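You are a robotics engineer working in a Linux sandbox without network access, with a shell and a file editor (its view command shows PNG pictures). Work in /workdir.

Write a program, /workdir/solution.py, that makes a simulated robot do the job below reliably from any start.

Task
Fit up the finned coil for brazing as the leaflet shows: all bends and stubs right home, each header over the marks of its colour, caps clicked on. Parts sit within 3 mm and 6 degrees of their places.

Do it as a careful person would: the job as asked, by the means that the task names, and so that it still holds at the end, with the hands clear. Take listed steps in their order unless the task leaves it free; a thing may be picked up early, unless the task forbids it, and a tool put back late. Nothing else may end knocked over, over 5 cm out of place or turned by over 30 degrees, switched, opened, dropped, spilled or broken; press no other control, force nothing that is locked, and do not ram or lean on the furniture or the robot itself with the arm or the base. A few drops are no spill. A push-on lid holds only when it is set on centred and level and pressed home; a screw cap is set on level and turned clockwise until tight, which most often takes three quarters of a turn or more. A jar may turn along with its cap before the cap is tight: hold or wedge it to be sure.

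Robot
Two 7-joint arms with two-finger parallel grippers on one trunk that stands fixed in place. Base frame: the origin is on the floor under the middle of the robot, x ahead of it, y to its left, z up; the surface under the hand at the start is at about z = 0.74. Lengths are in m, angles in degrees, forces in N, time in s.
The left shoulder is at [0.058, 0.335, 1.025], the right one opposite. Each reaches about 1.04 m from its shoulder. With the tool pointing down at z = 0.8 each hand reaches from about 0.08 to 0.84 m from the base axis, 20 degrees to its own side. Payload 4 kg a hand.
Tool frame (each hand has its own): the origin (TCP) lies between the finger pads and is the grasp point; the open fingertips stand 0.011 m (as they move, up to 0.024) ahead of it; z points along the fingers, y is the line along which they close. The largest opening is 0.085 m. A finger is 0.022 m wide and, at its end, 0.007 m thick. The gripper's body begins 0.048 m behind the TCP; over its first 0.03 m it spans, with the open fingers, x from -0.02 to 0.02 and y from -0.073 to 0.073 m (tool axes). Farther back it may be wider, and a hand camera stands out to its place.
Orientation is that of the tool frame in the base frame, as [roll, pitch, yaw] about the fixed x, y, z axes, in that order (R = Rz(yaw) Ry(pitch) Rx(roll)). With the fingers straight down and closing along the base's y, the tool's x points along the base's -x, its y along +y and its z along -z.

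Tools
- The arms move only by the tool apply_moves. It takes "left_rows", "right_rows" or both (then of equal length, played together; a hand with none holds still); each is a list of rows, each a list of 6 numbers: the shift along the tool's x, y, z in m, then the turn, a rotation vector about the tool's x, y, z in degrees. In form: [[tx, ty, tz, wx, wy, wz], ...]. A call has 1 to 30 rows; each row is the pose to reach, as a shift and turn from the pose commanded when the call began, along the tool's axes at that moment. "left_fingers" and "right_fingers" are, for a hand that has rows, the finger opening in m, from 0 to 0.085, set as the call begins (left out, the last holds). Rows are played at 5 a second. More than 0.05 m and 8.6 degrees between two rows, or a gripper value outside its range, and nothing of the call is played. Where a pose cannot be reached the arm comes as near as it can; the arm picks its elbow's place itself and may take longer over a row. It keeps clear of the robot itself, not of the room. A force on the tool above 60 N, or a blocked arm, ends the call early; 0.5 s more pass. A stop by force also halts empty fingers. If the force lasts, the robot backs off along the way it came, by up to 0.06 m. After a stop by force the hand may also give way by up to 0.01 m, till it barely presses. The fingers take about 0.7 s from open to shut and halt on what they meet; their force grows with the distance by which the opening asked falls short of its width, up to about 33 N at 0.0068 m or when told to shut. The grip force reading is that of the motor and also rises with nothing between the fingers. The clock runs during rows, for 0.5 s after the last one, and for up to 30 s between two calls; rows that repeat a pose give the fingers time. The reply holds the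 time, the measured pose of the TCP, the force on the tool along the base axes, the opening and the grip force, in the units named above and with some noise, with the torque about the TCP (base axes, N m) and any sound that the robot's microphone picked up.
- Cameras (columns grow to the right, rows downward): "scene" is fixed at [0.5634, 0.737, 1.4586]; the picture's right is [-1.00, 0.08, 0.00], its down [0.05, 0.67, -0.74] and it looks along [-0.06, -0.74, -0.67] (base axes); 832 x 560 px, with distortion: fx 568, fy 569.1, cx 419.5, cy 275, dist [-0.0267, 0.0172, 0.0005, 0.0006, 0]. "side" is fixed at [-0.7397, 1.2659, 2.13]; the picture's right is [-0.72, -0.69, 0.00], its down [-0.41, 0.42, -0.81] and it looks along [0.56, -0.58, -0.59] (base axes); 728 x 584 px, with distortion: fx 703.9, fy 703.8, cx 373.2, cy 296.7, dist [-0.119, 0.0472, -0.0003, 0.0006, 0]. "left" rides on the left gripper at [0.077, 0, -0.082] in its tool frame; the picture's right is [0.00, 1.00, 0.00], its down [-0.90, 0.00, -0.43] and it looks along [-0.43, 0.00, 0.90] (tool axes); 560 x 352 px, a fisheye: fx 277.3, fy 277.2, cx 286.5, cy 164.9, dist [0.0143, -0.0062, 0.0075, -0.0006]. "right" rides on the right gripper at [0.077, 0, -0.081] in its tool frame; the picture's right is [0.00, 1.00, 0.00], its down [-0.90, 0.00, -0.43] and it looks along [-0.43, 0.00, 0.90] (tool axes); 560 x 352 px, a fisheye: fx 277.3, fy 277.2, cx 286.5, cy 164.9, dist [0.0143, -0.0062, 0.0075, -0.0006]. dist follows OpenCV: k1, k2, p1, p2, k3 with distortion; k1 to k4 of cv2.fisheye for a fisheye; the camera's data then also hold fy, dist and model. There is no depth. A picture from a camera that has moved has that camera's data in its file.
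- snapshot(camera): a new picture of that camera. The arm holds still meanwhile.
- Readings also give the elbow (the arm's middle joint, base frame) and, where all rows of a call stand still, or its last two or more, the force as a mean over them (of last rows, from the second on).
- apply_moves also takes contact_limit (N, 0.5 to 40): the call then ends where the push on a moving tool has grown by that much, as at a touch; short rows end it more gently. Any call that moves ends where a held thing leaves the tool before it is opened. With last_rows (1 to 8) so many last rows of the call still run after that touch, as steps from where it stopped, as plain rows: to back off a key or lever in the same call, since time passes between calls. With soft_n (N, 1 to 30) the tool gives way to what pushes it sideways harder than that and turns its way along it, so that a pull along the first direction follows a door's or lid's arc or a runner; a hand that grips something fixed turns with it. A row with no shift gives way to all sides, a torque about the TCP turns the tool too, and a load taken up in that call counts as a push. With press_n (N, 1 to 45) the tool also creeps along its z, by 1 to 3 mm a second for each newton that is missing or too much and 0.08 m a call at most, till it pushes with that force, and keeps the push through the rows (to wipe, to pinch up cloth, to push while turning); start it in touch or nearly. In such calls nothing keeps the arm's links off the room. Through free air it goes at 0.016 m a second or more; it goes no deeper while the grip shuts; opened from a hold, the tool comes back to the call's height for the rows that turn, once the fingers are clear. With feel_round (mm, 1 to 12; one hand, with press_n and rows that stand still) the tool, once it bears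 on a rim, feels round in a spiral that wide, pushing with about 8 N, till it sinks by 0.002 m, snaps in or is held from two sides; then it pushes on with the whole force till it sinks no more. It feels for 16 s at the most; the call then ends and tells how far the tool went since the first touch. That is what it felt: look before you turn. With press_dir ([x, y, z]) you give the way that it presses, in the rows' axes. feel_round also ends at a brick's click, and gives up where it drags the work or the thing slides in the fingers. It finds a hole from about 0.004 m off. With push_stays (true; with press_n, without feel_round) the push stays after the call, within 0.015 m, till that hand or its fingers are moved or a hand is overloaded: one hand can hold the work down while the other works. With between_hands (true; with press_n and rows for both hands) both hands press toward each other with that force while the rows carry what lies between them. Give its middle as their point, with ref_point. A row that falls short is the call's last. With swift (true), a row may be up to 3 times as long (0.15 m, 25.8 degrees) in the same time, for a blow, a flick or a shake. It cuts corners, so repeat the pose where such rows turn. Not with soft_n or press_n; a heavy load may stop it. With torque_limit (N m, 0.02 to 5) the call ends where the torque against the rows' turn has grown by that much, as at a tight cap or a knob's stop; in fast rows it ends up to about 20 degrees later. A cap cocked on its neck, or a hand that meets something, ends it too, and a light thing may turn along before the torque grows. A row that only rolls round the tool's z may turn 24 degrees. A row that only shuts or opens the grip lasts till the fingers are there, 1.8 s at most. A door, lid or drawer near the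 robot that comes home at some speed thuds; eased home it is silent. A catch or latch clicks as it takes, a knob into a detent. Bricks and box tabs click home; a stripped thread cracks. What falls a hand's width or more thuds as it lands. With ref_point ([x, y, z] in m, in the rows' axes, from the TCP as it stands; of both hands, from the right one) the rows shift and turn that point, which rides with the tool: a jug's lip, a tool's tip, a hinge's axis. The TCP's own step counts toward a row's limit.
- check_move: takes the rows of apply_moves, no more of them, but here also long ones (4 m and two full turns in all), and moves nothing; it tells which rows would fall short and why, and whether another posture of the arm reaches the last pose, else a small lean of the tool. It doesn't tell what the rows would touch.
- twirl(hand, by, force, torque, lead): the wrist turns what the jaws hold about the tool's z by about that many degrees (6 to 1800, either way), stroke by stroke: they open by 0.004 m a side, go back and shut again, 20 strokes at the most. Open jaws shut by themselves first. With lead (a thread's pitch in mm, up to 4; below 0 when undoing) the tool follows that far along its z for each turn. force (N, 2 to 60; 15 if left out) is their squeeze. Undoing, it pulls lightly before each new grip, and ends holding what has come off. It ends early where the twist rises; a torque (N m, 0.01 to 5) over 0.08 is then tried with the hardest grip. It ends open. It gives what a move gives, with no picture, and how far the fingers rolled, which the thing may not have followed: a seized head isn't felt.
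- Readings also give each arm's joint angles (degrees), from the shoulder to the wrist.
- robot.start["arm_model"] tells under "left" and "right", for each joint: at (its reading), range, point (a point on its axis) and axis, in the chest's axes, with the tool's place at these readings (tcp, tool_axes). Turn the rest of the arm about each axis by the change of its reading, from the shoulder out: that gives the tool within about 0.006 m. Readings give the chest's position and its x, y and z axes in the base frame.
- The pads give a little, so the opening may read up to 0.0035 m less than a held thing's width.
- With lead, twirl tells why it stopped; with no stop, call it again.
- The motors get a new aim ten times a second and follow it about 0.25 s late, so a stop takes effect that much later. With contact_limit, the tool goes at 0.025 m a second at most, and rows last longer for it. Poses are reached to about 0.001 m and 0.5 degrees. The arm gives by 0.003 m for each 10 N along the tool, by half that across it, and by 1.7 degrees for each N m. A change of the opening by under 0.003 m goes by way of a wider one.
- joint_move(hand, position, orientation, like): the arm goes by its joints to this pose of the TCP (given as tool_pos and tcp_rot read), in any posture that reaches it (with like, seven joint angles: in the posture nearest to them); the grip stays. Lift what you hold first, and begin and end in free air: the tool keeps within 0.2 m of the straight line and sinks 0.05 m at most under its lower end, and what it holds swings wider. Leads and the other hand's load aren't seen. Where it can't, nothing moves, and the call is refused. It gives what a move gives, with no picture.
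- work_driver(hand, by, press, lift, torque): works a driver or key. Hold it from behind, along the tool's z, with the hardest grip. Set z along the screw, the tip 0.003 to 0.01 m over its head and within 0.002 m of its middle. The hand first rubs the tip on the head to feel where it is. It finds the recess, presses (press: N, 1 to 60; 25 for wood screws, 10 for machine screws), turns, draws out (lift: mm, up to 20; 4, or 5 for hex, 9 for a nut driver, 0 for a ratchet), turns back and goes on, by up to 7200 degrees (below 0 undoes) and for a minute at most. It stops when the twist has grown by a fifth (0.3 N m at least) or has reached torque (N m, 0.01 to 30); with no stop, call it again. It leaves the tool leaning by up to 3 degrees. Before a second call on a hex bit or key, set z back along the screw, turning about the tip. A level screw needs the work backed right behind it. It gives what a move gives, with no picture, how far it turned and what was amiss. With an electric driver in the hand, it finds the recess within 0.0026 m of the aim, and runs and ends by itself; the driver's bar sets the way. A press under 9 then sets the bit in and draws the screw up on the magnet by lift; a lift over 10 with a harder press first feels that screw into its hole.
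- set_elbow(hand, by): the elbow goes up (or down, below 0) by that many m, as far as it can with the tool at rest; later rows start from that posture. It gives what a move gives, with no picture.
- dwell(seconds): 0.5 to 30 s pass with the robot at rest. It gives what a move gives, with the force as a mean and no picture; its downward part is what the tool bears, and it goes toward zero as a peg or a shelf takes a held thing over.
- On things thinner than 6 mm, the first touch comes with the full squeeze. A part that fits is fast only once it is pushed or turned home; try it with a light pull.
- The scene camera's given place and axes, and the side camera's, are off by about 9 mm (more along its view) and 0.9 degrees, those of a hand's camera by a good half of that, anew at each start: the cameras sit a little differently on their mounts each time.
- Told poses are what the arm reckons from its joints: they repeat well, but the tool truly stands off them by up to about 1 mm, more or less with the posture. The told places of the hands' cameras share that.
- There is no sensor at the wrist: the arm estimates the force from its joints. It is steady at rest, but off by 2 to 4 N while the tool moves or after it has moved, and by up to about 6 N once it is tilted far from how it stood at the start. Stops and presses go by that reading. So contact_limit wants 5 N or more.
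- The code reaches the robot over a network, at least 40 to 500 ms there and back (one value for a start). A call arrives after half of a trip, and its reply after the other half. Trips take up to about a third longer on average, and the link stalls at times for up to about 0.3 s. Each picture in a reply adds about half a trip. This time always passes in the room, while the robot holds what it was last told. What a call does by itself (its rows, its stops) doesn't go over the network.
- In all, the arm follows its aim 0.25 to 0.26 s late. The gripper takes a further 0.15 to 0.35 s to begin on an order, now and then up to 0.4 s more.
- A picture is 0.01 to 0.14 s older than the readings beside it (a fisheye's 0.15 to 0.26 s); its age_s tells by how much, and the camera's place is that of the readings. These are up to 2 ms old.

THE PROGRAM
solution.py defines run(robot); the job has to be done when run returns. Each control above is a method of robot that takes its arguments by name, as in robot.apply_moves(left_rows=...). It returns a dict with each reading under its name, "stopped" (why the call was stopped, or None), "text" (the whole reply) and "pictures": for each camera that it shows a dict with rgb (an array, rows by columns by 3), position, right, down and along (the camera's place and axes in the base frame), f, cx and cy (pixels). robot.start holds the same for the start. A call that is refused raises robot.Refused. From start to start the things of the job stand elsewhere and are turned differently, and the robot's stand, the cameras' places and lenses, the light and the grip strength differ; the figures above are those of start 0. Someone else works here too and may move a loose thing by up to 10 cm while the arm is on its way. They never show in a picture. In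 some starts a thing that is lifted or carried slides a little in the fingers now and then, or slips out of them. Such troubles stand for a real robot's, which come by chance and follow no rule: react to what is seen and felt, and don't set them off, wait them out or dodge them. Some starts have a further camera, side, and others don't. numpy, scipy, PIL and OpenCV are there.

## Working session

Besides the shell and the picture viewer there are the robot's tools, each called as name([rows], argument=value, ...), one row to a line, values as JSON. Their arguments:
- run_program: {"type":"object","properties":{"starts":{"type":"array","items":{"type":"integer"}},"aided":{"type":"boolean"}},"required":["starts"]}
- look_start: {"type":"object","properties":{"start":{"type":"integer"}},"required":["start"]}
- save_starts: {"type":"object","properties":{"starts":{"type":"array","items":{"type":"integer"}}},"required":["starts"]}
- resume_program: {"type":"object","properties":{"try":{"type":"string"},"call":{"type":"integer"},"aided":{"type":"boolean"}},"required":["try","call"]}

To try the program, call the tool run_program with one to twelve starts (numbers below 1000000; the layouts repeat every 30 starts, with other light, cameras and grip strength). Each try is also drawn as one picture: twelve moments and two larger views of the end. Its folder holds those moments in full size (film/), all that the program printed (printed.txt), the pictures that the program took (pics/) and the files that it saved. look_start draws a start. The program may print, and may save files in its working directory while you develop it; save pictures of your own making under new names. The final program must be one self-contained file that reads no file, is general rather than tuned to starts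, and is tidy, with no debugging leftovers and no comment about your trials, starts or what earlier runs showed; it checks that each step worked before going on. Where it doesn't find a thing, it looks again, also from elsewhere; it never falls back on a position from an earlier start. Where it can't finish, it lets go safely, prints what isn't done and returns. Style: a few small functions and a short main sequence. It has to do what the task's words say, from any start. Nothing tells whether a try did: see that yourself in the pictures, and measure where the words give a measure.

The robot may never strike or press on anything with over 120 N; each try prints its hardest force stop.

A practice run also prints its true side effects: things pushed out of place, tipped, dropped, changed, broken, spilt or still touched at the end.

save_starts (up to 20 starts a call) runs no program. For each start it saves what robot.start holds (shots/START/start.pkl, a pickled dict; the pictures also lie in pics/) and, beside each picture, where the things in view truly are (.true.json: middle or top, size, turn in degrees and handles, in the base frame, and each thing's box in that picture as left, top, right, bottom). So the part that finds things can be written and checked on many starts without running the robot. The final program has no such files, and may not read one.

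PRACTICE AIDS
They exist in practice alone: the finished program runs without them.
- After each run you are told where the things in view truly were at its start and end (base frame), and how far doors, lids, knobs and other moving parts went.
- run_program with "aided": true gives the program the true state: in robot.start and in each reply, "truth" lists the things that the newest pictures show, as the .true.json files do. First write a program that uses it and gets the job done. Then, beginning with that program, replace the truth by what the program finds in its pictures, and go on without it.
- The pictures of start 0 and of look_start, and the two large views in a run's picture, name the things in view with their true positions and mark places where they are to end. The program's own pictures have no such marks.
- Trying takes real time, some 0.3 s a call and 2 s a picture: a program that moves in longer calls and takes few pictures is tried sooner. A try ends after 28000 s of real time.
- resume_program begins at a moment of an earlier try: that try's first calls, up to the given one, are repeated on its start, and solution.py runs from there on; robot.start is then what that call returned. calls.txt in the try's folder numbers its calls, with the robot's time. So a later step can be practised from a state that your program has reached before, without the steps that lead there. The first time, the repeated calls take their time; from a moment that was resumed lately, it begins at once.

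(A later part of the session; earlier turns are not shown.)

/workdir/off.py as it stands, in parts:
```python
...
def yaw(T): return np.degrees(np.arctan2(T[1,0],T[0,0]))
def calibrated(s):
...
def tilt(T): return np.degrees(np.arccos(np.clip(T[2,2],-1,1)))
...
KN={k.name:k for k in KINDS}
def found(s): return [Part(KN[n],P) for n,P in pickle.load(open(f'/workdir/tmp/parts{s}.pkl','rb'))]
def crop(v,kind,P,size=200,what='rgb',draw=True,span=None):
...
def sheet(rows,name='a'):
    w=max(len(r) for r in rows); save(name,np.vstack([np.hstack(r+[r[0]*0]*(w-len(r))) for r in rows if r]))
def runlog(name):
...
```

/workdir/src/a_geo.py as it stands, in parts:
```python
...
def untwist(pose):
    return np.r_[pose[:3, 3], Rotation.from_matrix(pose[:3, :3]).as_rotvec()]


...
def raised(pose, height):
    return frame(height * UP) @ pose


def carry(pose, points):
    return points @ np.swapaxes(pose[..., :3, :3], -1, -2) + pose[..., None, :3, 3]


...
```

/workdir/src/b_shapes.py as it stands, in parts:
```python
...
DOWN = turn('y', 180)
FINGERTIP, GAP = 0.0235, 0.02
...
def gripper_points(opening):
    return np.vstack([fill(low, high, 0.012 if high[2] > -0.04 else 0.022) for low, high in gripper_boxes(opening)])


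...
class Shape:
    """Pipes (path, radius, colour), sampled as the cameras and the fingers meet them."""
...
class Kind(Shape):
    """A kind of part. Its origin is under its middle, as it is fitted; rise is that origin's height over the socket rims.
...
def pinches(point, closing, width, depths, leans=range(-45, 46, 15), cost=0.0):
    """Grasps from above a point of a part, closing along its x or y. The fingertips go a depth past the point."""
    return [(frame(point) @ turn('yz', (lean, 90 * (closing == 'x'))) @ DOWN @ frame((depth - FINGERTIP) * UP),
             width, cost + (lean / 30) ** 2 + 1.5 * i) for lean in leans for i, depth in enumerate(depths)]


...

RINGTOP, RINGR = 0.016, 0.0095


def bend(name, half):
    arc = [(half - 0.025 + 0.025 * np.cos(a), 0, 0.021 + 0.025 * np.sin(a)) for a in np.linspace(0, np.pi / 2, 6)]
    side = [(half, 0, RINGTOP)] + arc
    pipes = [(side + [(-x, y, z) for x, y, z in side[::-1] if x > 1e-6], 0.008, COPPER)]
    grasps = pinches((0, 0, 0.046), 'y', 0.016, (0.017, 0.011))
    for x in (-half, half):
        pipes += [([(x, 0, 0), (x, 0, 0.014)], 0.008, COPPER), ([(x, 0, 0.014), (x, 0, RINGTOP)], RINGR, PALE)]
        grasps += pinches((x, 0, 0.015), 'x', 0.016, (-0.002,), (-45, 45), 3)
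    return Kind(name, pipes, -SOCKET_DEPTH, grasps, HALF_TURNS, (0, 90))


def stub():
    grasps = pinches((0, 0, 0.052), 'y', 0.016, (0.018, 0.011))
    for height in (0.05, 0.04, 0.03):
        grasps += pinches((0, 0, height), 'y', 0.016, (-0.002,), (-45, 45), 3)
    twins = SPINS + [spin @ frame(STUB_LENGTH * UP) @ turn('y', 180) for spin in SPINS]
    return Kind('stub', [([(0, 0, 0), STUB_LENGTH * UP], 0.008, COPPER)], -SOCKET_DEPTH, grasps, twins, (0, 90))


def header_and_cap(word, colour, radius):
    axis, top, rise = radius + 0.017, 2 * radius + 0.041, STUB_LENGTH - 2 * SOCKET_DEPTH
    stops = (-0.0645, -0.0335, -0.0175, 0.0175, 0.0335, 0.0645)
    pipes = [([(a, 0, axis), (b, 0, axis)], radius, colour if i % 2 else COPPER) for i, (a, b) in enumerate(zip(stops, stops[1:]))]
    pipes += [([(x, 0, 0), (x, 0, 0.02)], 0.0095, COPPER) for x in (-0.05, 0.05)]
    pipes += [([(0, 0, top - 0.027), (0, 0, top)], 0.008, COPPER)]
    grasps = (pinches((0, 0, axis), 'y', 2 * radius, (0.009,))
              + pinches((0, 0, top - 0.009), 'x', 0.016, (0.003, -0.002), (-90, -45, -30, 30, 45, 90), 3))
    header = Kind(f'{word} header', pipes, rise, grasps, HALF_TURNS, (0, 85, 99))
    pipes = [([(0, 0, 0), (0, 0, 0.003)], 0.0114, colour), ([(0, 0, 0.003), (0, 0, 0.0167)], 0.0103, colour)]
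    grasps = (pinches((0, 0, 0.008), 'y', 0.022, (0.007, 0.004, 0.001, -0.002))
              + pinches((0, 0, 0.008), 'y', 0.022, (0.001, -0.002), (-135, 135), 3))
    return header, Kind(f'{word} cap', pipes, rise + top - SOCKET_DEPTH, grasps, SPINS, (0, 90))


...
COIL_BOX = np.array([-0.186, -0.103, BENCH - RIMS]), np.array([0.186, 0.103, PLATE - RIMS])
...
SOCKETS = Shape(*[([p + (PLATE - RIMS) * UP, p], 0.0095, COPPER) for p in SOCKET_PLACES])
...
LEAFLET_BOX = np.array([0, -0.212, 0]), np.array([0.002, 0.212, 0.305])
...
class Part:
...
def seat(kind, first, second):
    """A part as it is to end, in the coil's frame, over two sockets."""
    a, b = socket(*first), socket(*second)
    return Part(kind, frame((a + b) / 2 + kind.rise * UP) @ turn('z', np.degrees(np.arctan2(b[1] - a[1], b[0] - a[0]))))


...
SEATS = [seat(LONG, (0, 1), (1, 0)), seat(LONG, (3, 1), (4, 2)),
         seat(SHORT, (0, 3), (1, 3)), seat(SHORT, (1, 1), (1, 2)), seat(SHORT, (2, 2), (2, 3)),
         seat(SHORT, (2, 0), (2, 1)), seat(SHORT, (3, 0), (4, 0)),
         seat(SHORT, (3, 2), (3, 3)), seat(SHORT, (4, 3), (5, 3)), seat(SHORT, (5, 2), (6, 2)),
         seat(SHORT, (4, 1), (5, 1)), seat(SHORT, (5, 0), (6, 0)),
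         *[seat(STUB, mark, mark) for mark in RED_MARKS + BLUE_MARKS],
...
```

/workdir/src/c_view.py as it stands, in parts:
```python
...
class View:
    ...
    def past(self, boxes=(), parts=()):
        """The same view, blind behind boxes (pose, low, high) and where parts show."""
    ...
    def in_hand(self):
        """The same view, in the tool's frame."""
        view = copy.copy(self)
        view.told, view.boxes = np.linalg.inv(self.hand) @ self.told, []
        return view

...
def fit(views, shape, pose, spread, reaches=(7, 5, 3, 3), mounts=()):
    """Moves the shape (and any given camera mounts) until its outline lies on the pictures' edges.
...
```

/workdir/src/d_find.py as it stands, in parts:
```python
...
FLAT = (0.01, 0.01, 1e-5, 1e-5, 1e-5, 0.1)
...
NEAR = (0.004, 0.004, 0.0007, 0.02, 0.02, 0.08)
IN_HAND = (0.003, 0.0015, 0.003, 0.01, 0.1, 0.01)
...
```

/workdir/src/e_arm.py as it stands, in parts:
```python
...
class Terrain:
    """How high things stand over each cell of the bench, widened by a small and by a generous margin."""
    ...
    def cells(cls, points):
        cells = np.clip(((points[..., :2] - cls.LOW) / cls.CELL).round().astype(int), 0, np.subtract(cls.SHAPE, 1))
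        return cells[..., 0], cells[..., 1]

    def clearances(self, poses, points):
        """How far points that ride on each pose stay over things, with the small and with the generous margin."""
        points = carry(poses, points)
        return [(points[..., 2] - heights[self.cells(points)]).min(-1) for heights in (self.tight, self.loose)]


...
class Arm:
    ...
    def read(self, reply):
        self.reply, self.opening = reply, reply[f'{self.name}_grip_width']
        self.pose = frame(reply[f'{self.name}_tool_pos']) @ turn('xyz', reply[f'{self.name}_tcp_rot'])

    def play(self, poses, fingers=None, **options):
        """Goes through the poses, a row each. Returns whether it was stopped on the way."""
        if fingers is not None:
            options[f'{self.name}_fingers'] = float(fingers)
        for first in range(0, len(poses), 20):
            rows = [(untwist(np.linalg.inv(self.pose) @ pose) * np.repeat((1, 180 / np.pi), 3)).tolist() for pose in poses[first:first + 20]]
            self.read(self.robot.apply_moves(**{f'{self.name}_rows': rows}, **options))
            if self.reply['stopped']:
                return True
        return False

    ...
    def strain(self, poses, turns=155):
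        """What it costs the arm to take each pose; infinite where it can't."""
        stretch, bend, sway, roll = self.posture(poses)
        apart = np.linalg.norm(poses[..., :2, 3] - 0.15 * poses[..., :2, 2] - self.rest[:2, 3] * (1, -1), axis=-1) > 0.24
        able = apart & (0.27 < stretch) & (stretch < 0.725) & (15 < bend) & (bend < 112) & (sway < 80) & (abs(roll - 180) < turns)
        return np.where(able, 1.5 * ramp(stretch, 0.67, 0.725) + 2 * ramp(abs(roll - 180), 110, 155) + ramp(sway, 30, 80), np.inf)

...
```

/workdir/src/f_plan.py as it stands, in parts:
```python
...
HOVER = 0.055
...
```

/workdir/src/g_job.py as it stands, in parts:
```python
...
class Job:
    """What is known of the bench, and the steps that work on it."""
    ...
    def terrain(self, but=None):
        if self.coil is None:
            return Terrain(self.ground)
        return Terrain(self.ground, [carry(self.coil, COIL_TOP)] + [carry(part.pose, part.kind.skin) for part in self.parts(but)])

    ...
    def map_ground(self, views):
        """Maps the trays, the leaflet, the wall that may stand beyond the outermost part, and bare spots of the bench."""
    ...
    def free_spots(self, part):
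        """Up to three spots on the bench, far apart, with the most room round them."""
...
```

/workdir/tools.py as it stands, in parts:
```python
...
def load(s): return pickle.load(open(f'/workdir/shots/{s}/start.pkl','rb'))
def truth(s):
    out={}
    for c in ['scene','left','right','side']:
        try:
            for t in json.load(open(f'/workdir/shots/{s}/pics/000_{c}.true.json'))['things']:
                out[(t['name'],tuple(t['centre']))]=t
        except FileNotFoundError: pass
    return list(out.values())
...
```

View /workdir/tmp/a.png

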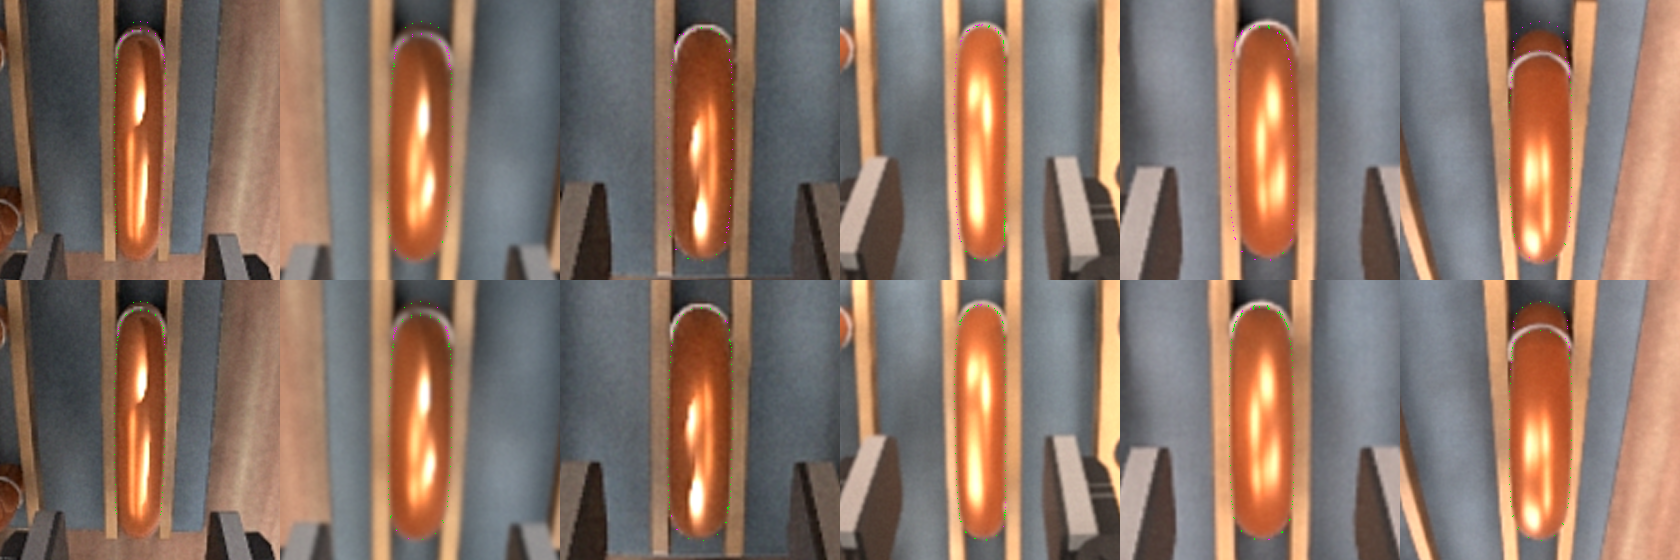

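```bash
cd /workdir && python3 - <<'EOF'
import os; os.chdir('/workdir')
def sub(f,a,b,n=1):
    s=open(f).read(); assert s.count(a)>=1,(f,a); open(f,'w').write(s.replace(a,b,n))
sub('src/b_shapes.py','RINGTOP, RINGR = 0.016, 0.0095\n\n\n','')
sub('src/b_shapes.py','(half, 0, RINGTOP)','(half, 0, 0.0165)')
sub('src/b_shapes.py','(x, 0, RINGTOP)], RINGR','(x, 0, 0.0165)], 0.0095')
open('src/b_shapes.py','a').write('''

@functools.lru_cache(2)
def assembly(*seats):
    """The sockets with these seats filled, as one shape."""
    return Shape(*SOCKETS.pipes, *[(carry(seat.pose, np.array(path)), *rest) for seat in seats for path, *rest in seat.kind.pipes])
''')
EOF
cat > c13.py <<'EOF'
from off import *
rows=[[],[],[]]
for s in (0,4):
    V,E=runlog(f'012_start{s}'); n=0; T=truth(s)[0]; 
    for i,e in enumerate(E):
        if e[0]=='present':
            v=V[e[2][0]]; k=KN[e[1]]; P,sh=fit([v.in_hand()],k,e[3],IN_HAND,(14,9,5,3,3))
            pk=E[i-1]; P0=fit([V[pk[2][0]]],k,pk[3],NEAR,(8,5,3,3))[0]; true=e[3]@np.linalg.inv(pk[4])@P0
            P2,sh2=fit([v.in_hand()],k,true,IN_HAND,(14,9,5,3,3))
            d=lambda a,b:np.r_[(a-b)[:3,3]*1e3,np.degrees(untwist(a@np.linalg.inv(b))[4])].round(1)
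            t0=time.time(); A=assembly(*SEATS[:n]); t1=time.time(); C,sc=fit([v.past(parts=[Part(k,v.hand@P2)])],A,E[i+1][3],FLAT,(8,5,3,3))
            print(n,'true',d(true,e[3]),'from wrong',d(P,true),f'{sh:.2f}','from true',d(P2,true),f'{sh2:.2f}','coil',((C[:2,3]-T['centre'][:2])*1e3).round(1),round(yaw(C),1),f'{sc:.2f} {t1-t0:.2f} {time.time()-t1:.2f}')
            if s==0 and n in (0,3,5,8,9,12) and len(rows[0])<6: rows[0].append(crop(v.in_hand(),k,true,280)); rows[1].append(crop(v.in_hand(),k,P2,280)); rows[2].append(crop(v,A,C,280,span=1))
            n+=n<12 or s==4
sheet(rows)
EOF
python3 c13.py
```

```text
0 true [3.4 0.3 0.1 0. ] from wrong [-0.5  0.2  1.6 -3.2] 0.96 from true [ 1.4  0.4  0.4 -0.3] 0.94 coil [0.3 0.4] -87.1 0.91 0.04 0.02
1 true [-0.4  0.1  0.   0.1] from wrong [0.7 1.8 0.2 0. ] 0.78 from true [ 0.6  1.9  0.4 -0.1] 0.75 coil [0.7 0.5] -87.1 0.92 0.06 0.02
2 true [4.3 0.1 0.  0.1] from wrong [-2.1 -0.1  0.6 -1.6] 0.67 from true [-0.4  0.1 -0.   1.4] 0.70 coil [-1.   0.6] -87.1 0.86 0.07 0.02
3 true [ 4.6 -0.   0.2  0.2] from wrong [-2.3  0.5  0.4 -5.3] 0.91 from true [ 1.   0.5 -0.7  0.5] 0.87 coil [-0.8 -0.5] -87.2 0.85 0.08 0.04
4 true [ 4.3 -0.1  0.1  0.1] from wrong [-1.7  1.1  0.4 -5.2] 0.87 from true [ 1.4  1.2 -0.7  0.6] 0.84 coil [-0.8 -0.3] -87.1 0.88 0.10 0.04
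5 true [4.3 0.1 0.  0.1] from wrong [-1.9  0.1 -0.4 -4.8] 0.93 from true [ 1.2  0.4 -1.2  0.6] 0.83 coil [-0.4  0.9] -87.0 0.78 0.11 0.06
6 true [ 4.2 -0.2  0.   0.1] from wrong [-1.2 -0.1  0.8 -1.5] 0.77 from true [0.4 0.  0.2 1.3] 0.67 coil [0.2 0.9] -87.3 0.86 0.12 0.04
7 true [ 1.1 -0.3  0.5 -0.6] from wrong [-2.1  0.3  1.2 -5.7] 0.90 from true [-2.1 -0.   1.4 -5.8] 0.93 coil [-0.7 -0. ] -87.1 0.84 0.14 0.05
8 true [ 2.1  0.9  0.8 -0.1] from wrong [-1.6 -0.4 -1.3 -7. ] 0.92 from true [ 3.8  0.3  1.3 -4.7] 0.72 coil [ 0.8 -0.3] -87.1 0.73 0.15 0.08
9 true [ 1.7  0.1  0.6 -0.2] from wrong [-1.2 -0.5  0.7 -1.7] 0.67 from true [ 3.9  0.  -0.8 -4.4] 0.66 coil [-0.3  0.5] -87.2 0.87 0.15 0.02
10 true [ 4.3  0.1 -0.   0.1] from wrong [-1.7 -0.2  0.1 -3.1] 0.86 from true [ 0.5  0.1 -0.   0.9] 0.83 coil [-0.   0.8] -87.2 0.84 0.16 0.07
11 true [ 4.9 -0.1  0.2  0.2] from wrong [-2.5  0.3  0.8 -4.8] 0.72 from true [0.7 0.5 0.  0.9] 0.66 coil [0.3 1. ] -87.2 0.87 0.18 0.08
12 true [-0.3 -0.1  0.  -0.1] from wrong [-1.7 -0.3 -0.4 -2.3] 0.95 from true [-1.8 -0.2 -0.2 -1.9] 0.95 coil [-0.5 -0.2] -87.0 0.47 0.19 0.08
12 true [ 0.1 -0.  -0.  -0. ] from wrong [-1.  -1.1  0.1 -1.7] 0.99 from true [-1.  -1.1  0.1 -1.6] 0.99 coil [-0.6 -0.4] -87.1 0.50 0.00 0.07
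12 true [0.1 0.1 0.  0. ] from wrong [-1.2 -0.4  0.1 -1.8] 0.99 from true [-1.2 -0.4  0.1 -1.8] 0.99 coil [-0.9 -0.6] -86.9 0.47 0.00 0.07
12 true [-0. -0.  0.  0.] from wrong [1.2 1.4 0.5 1.6] 0.47 from true [1.2 1.4 0.5 1.6] 0.38 coil [3.2 0.7] -86.7 0.43 0.00 0.01
0 true [ 0.2 -0.2  0.2 -0.2] from wrong [ 2.2  2.3  0.8 -0.5] 0.58 from true [ 2.2  2.3  0.9 -0.3] 0.56 coil [-0.3 -0.3] -89.8 0.88 0.04 0.02
1 true [2.5 0.3 0.2 0. ] from wrong [0.6 0.7 0.9 0.1] 0.73 from true [1.1 0.9 0.6 1.2] 0.70 coil [0.8 0.1] -89.8 0.92 0.05 0.02
2 true [ 0.3  0.1  0.2 -0.1] from wrong [-1.9  1.3 -0.8 -4.5] 0.77 from true [-1.8  1.4 -0.8 -4.5] 0.77 coil [-0.2 -1.7] -90.0 0.90 0.07 0.02
3 true [ 3.9 -0.1  0.   0. ] from wrong [-1.3  0.8  1.3 -3.1] 0.87 from true [0.6 0.8 0.5 0. ] 0.88 coil [-0.6 -1.2] -89.9 0.85 0.08 0.05
4 true [ 1.1  0.1  0.4 -0.5] from wrong [ 0.   0.5 -3.6 -4.8] 0.97 from true [ 0.   0.5 -3.6 -4.8] 0.97 coil [-0.8 -1.6] -89.9 0.85 0.09 0.03
5 true [ 4.2 -0.   0.1  0.1] from wrong [-1.2  1.  -0.  -2.4] 0.91 from true [ 0.3  1.  -0.7  0. ] 0.94 coil [-0.8 -1.7] -89.9 0.82 0.10 0.05
6 true [4.3 0.1 0.2 0.2] from wrong [-0.9  0.6 -2.8 -3. ] 0.63 from true [ 0.3  0.8 -2.9 -0.7] 0.69 coil [-1.3 -0.8] -90.0 0.90 0.12 0.04
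7 true [ 1.1 -0.1  0.4 -0.5] from wrong [-1.4  0.6  0.6 -5.3] 0.87 from true [-1.2  0.4  0.2 -5.1] 0.83 coil [-0.6 -1.8] -89.9 0.87 0.13 0.04
8 true [ 0.2 -0.1 -0.1 -0.3] from wrong [-2.1  0.6  1.4 -3.2] 0.77 from true [-1.9  0.3  1.  -3.2] 0.77 coil [-0.1 -1.5] -90.1 0.89 0.15 0.04
9 true [ 0.4 -0.9 -0.1 -0.4] from wrong [-0.5  1.3  1.1 -0.9] 0.64 from true [-0.3  0.3  0.8 -0.9] 0.70 coil [-0.8 -1.3] -89.8 0.90 0.16 0.02
10 true [4.2 0.1 0.  0.1] from wrong [-0.5  0.5 -1.9 -2.4] 0.69 from true [-0.1  0.4  1.  -0.3] 0.79 coil [-1.1 -1. ] -90.0 0.83 0.17 0.08
11 true [4.3 0.  0.2 0.1] from wrong [-0.7  0.5  1.1 -1.4] 0.77 from true [ 0.5  0.5 -1.2 -0.4] 0.72 coil [-1.3 -0.7] -90.0 0.89 0.18 0.06
12 true [-0.1 -0.   0.   0.1] from wrong [-1.1  0.7 -0.2 -1.8] 0.92 from true [-1.1  0.7 -0.1 -1.8] 0.97 coil [-0.8 -1.5] -89.9 0.61 0.18 0.06
13 true [-0.1  0.  -0.   0.1] from wrong [-0.1  0.8  0.  -0.1] 0.76 from true [-0.1  0.8  0.1 -0.2] 0.76 coil [-0.3 -0.4] -89.8 0.80 0.18 0.09
```

View /workdir/tmp/a.png

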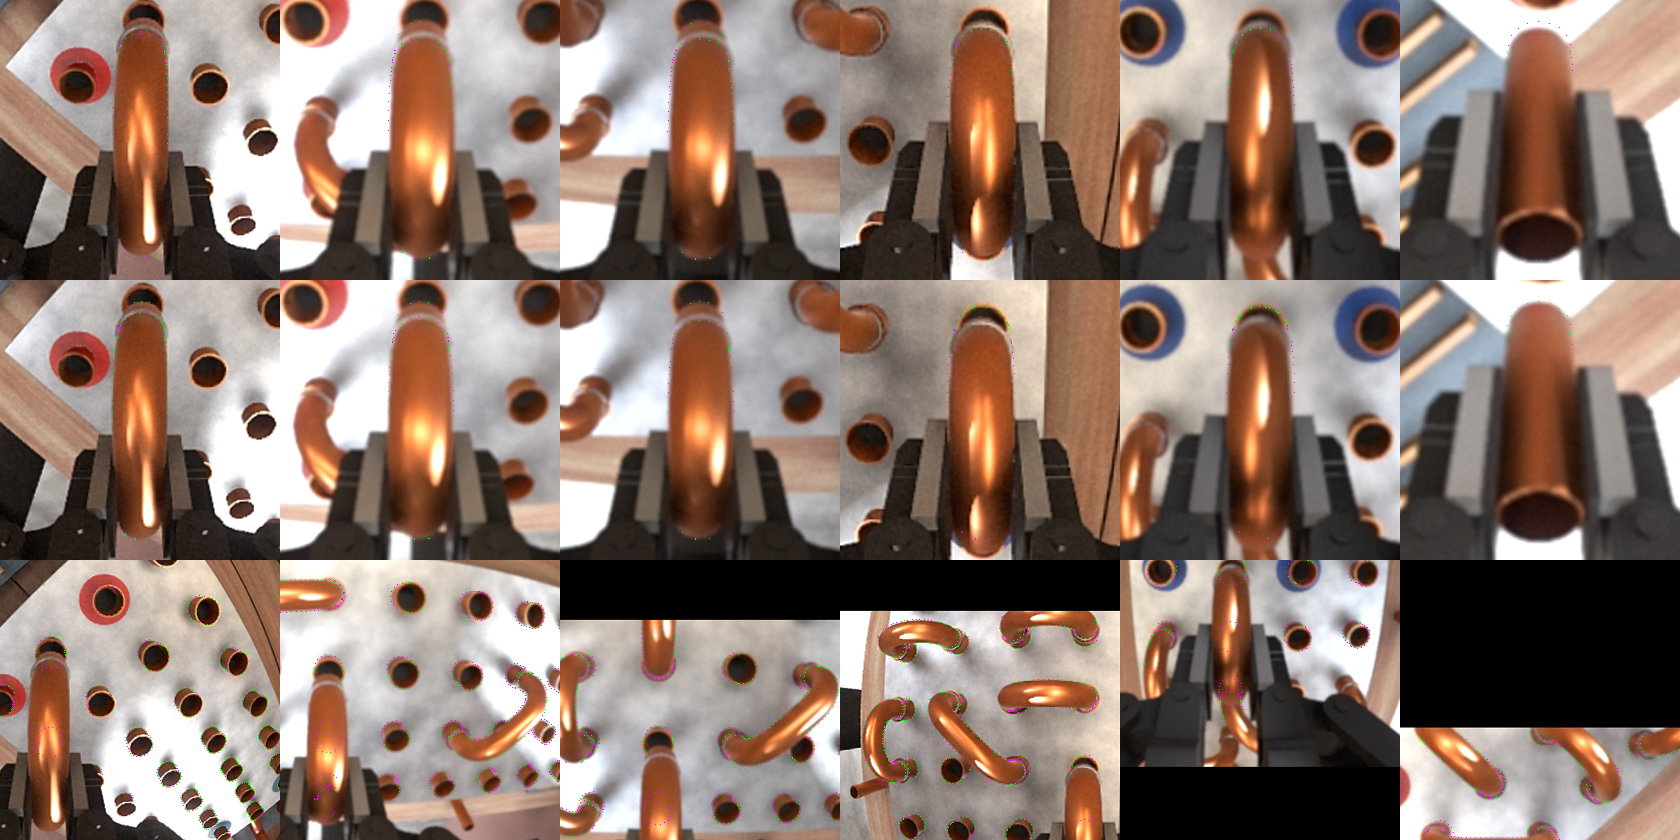

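```bash
cd /workdir && python3 - <<'EOF'
import os; os.chdir('/workdir')
def sub(f,a,b,n=1):
    s=open(f).read(); assert s.count(a)>=1,(f,a); open(f,'w').write(s.replace(a,b,n))
sub('src/b_shapes.py',"(-0.002,), (-45, 45), 3)\n    return Kind(name","(-0.002,), (-45, 45), 3) + pinches((x, 0, 0.021), 'x', 0.016, (0.005,), (-90, 90))\n    return Kind(name")
sub('src/b_shapes.py',"""        grasps += pinches((0, 0, height), 'y', 0.016, (-0.002,), (-45, 45), 3)
""","""        grasps += pinches((0, 0, height), 'y', 0.016, (-0.002,), (-45, 45), 3) + pinches((0, 0, height), 'y', 0.016, (0.005,), (-90, 90))
""")
sub('src/b_shapes.py',"(0.001, -0.002), (-135, 135), 3))","(0.001, -0.002), (-135, 135), 3) + pinches((0, 0, 0.008), 'y', 0.022, (0.006, 0.002), (-90, 90)))")
sub('src/b_shapes.py',"cost + (lean / 30) ** 2 + 1.5 * i","cost + min(lean ** 2 / 900, 3) + 1.5 * i")
sub('src/e_arm.py',"""            if self.reply['stopped']:
                return True
""","""            if self.reply['stopped'] or np.linalg.norm(self.pose - poses[first + len(rows) - 1]) > 0.04:
                return True
""")
sub('src/e_arm.py',"Returns whether it was stopped on the way.","Returns whether it was stopped or fell short.")
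EOF
cat > c14.py <<'EOF'
from off import *
class R: start=__import__('tools').load(0)
def job(s):
    V,T,Lf=calibrated(s); J=Job(R); J.coil=T; J.boxes=[(T,*COIL_BOX),(Lf,*LEAFLET_BOX)]; J.loose=found(s)
    J.map_ground([v.past(J.boxes,J.loose) for v in V]); return J
ims=[]
for s in map(int,sys.argv[1:]):
    J=job(s)
    for p in J.loose:
        if tilt(p.pose)>50:
            k=p.kind; ter=J.terrain(but=p); tools=p.pose@k.twins[:,None]@k.grasps
            print(s,k.name,p.spot,'wall',round(J.wall,3),'spots',np.round(J.free_spots(p),2).tolist())
            for g in range(len(k.grasps)):
                tight=ter.clearances(tools[:,g],gripper_points(k.widths[g]+GAP))[0]; st=np.min([a.strain(tools[:,g])+a.strain(raised(tools[:,g],HOVER)) for a in J.arms],0)
                if tight.max()>-.006: print('    g',g,'lean',round(tilt(k.grasps[g]@DOWN)),'tight',round(tight.max()*1e3,1),'reachable tight',np.round(tight[np.isfinite(st)].max(initial=-1)*1e3,1))
    g=J.terrain().heights; im=cv2.cvtColor(np.clip((g[50:550,100:800]-.72)*1500,0,255).astype(np.uint8),cv2.COLOR_GRAY2RGB)
    c=Terrain.cells(J.bare); im[np.clip(c[0]-50,0,499),np.clip(c[1]-100,0,699)]=(0,255,0); ims.append(im)
sheet([ims[i:i+2] for i in range(0,len(ims),2)])
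EOF
python3 c14.py 1 7 9 12
```

```text
1 stub [ 0.586 -0.367] wall -0.45 spots [[0.67, -0.03], [0.73, 0.43], [0.48, -0.05]]
    g 16 lean 90 tight 4.8 reachable tight 4.8
    g 17 lean 90 tight -2.1 reachable tight -2.1
    g 20 lean 90 tight 4.8 reachable tight 4.8
    g 21 lean 90 tight 4.8 reachable tight 4.8
    g 24 lean 90 tight 4.8 reachable tight 4.8
    g 25 lean 90 tight 4.8 reachable tight 4.8
1 stub [ 0.378 -0.369] wall -0.45 spots [[0.67, -0.03], [0.73, 0.43], [0.48, -0.05]]
    g 16 lean 90 tight -1.6 reachable tight -1.6
    g 20 lean 90 tight 5.2 reachable tight 5.2
    g 22 lean 45 tight -5.6 reachable tight -5.6
    g 24 lean 90 tight -4.6 reachable tight -4.6
    g 25 lean 90 tight 5.2 reachable tight 5.2
7 stub [ 0.734 -0.377] wall -0.519 spots [[0.73, -0.09], [0.73, 0.08], [0.77, -0.28]]
    g 1 lean 45 tight -5.6 reachable tight -1000.0
    g 13 lean 45 tight -5.6 reachable tight -1000.0
    g 14 lean 45 tight -0.3 reachable tight -49.3
    g 15 lean 45 tight -3.1 reachable tight -49.3
    g 16 lean 90 tight 1.4 reachable tight -1.6
    g 17 lean 90 tight 1.4 reachable tight -5.4
    g 18 lean 45 tight 4.5 reachable tight -50.2
    g 19 lean 45 tight 4.5 reachable tight -50.2
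    g 20 lean 90 tight 4.1 reachable tight 4.1
    g 21 lean 90 tight 4.1 reachable tight -4.4
    g 22 lean 45 tight 3.5 reachable tight -1000.0
    g 23 lean 45 tight 3.5 reachable tight -1000.0
    g 24 lean 90 tight 3.4 reachable tight 3.2
    g 25 lean 90 tight 3.4 reachable tight 3.4
9 red cap [ 0.264 -0.358] wall -0.45 spots [[0.61, -0.06], [0.24, 0.11], [0.59, 0.09]]
    g 0 lean 45 tight -1.4 reachable tight -34.1
    g 2 lean 45 tight -4.7 reachable tight -30.4
    g 3 lean 45 tight -2.7 reachable tight -28.6
    g 34 lean 90 tight 5.8 reachable tight -1.8
    g 35 lean 90 tight 9.8 reachable tight 2.1
12 blue header [ 0.661 -0.163] wall -0.493 spots [[0.67, 0.37]]
12 stub [ 0.524 -0.417] wall -0.493 spots [[0.67, 0.37], [0.64, 0.21], [0.62, 0.06]]
    g 14 lean 45 tight 2.1 reachable tight 2.1
    g 17 lean 90 tight 2.9 reachable tight 2.9
    g 18 lean 45 tight 2.3 reachable tight 2.3
    g 22 lean 45 tight 1.3 reachable tight 1.3
12 stub [ 0.328 -0.418] wall -0.493 spots [[0.67, 0.37], [0.64, 0.21], [0.62, 0.06]]
    g 17 lean 90 tight 2.5 reachable tight -4.3
    g 18 lean 45 tight 0.8 reachable tight -12.3
    g 20 lean 90 tight 2.5 reachable tight -4.3
    g 21 lean 90 tight 2.5 reachable tight -4.3
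    g 22 lean 45 tight 0.8 reachable tight -11.3
    g 24 lean 90 tight 2.5 reachable tight -4.3
    g 25 lean 90 tight 2.5 reachable tight -4.3
```

View /workdir/tmp/a.png

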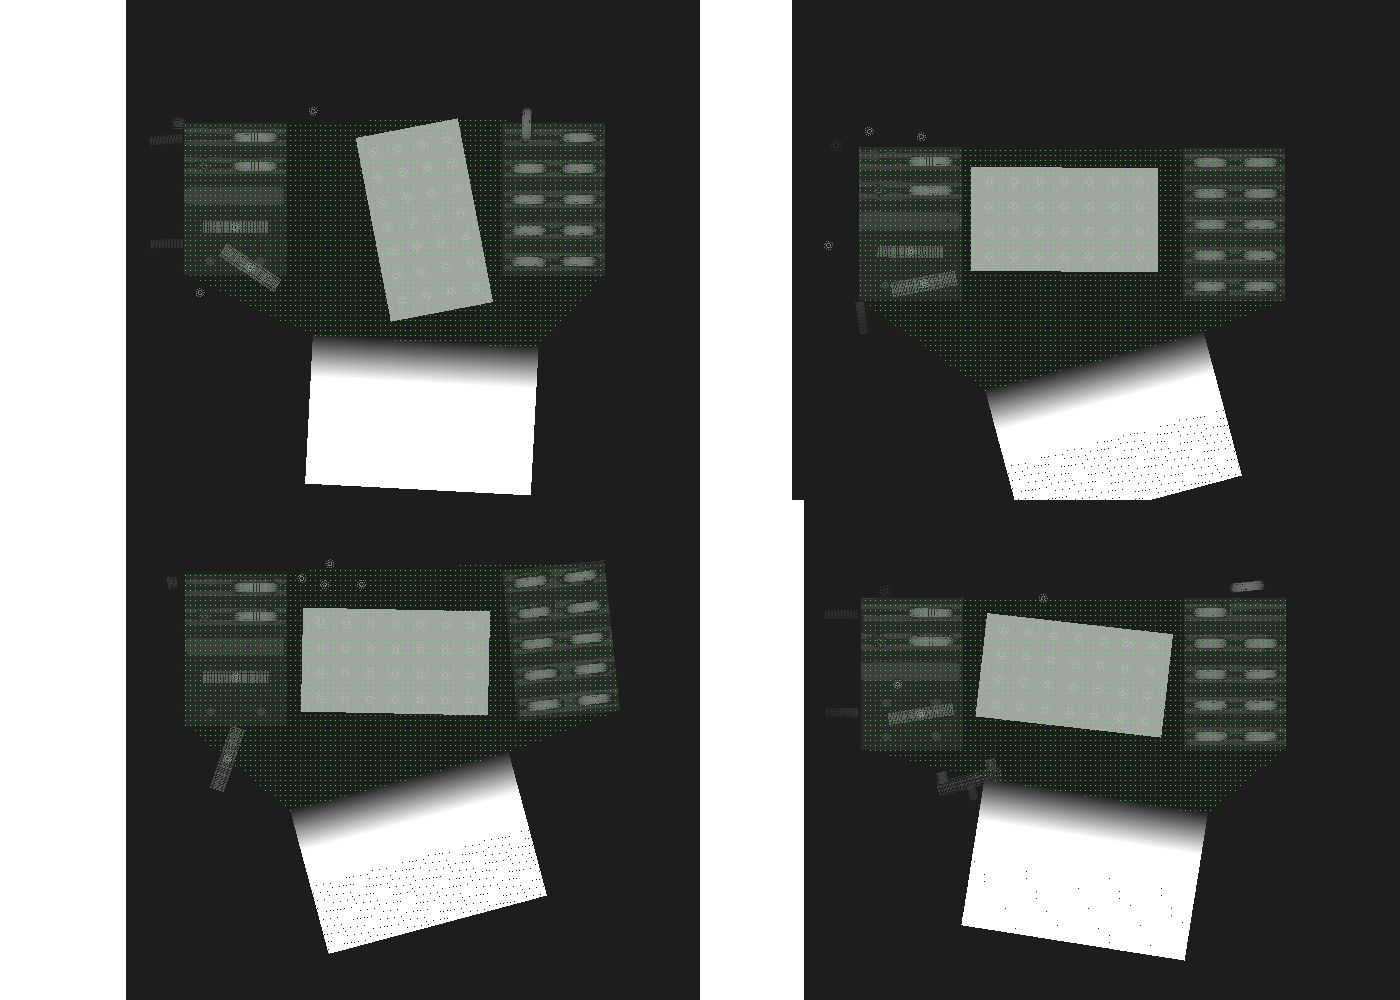

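```bash
cd /workdir && python3 -c "
import tools,numpy as np
s=tools.load(0); m=s['arm_model']['right']
for k,v in m.items(): print(k,v)
print([k for k in s])
"; cat runs/012_start4/dev.txt | tail -22 | cut -c1-250; tail -4 runs/012_start4/calls.txt
```

```text
at [-32.83, 21.1, -72.82, 88.88, 20.08, 84.93, 139.19]
range [[-175.0, 175.0], [-126.0, 126.0], [-175.0, 175.0], [2.0, 145.0], [-175.0, 175.0], [-117.0, 117.0], [-175.0, 175.0]]
point [[0.06, -0.33, -0.1284], [0.0571, -0.3345, 0.0], [0.1173, -0.3809, 0.1963], [0.1772, -0.4173, 0.3947], [0.3308, -0.2773, 0.3786], [0.4107, -0.2084, 0.3693], [0.4104, -0.2079, 0.2018]]
axis [[0.0, 0.0, 1.0], [0.5421, 0.8403, 0.0], [-0.3025, 0.1952, -0.9329], [-0.5888, 0.7314, 0.344], [-0.7553, -0.6494, 0.088], [-0.6518, 0.7584, 0.0021], [0.0011, -0.0019, 1.0]]
slides [False, False, False, False, False, False, False]
tcp [0.4103, -0.2077, 0.0598]
tool_axes [[-1.0, 0.0023, 0.0011], [0.0023, 1.0, 0.0019], [-0.0011, 0.0019, -1.0]]
['stopped', 'text', 'time_s', 'left_tool_pos', 'left_tcp_rot', 'left_ft_force', 'left_wrist_torque', 'left_grip_width', 'left_gripper_force', 'left_joint angles', 'left_elbow', 'right_tool_pos', 'right_tcp_rot', 'right_ft_force', 'right_wrist_torque', 'right_grip_width', 'right_gripper_force', 'right_joint angles', 'right_elbow', 'chest position', 'chest axes', 'pictures', 'arm_model']
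   insert coil v93 share 0.14 d [-0.5  0.9 -0.   0.   0.  -0. ] 
TROUBLE the coil is not where it was None after v 93
      748.3 let_go [ 0.3793 -0.0096  0.796 ] F [-1.0, -0.8, 1.6] w 0.0156 stopped in row 10 (right hand): the force on the tool changed by as much as was asked; the commanded pose now lies on the row's line, as far along as the tool got 
      749.8 let_go/release/grip [ 0.3794 -0.0095  0.7959] F [-1.3, -0.5, 0.9] w 0.0352  
   find_work coil v* share 0.61 d [-1.2 -1.4  0.  -0.   0.   0.1] 
   is_home long bend v* share 0.83 d [ 0.2 -0.4  0.3  0.   0.  -0.3] gap 0.7
   is_home long bend v* share 0.90 d [ 0.1 -0.3  0.2  0.  -0.   0.2] gap 0.4
   is_home short bend v* share 0.86 d [-0.1 -0.2  0.   0.   0.  -0.2] gap 0.3
   is_home short bend v* share 0.85 d [ 0.1 -0.8  0.6 -0.   0.  -0.2] gap 1.0
   is_home short bend v* share 0.87 d [-0.1 -0.2  0.6  0.   0.   0.5] gap 0.8
   is_home short bend v* share 0.87 d [ 0.2 -0.2  0.9  0.   0.   0. ] gap 1.0
   is_home short bend v* share 0.81 d [ 0.1 -0.   0.3 -0.  -0.  -0.3] gap 0.4
   is_home short bend v* share 0.86 d [ 0.2 -0.   0.4 -0.  -0.   0.6] gap 0.5
   is_home short bend v* share 0.86 d [-0.1  0.   0.3 -0.  -0.   0.1] gap 0.4
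   is_home short bend v* share 0.89 d [ 0.1  0.3  0.1  0.  -0.   0.1] gap 0.3
   is_home short bend v* share 0.87 d [-0.1  0.2  0.1 -0.  -0.   0.1] gap 0.3
   is_home short bend v* share 0.85 d [ 0.2  0.2  0.4 -0.  -0.  -0.1] gap 0.4
   is_home stub v* share 0.62 d [ 0.2 -0.8 -3.5  0.   0.  -0. ] gap 3.5
SURVEY v94-117 filled 13 loose 7 real 704 [('stub', [0.37, 0.006, 0.748], 90)]
seat 13 stub right cost 10.5 direct True from [ 0.4815 -0.4687  0.7405] lean 0 tool lean 15/15 home z 0.8873 real 704
   pick stub v118 share 0.53 d [ 0.6 -1.1 -0.   0.1  0.3  0. ] gap 1.4
      886.1 pick/grip [ 0.4814 -0.469   0.7982] F [-0.7, -1.5, 1.8] w 0.0156  
439 884.6 s apply_moves
440 886.1 s apply_moves
441 887.4 s set_elbow
442 892.2 s apply_moves
```

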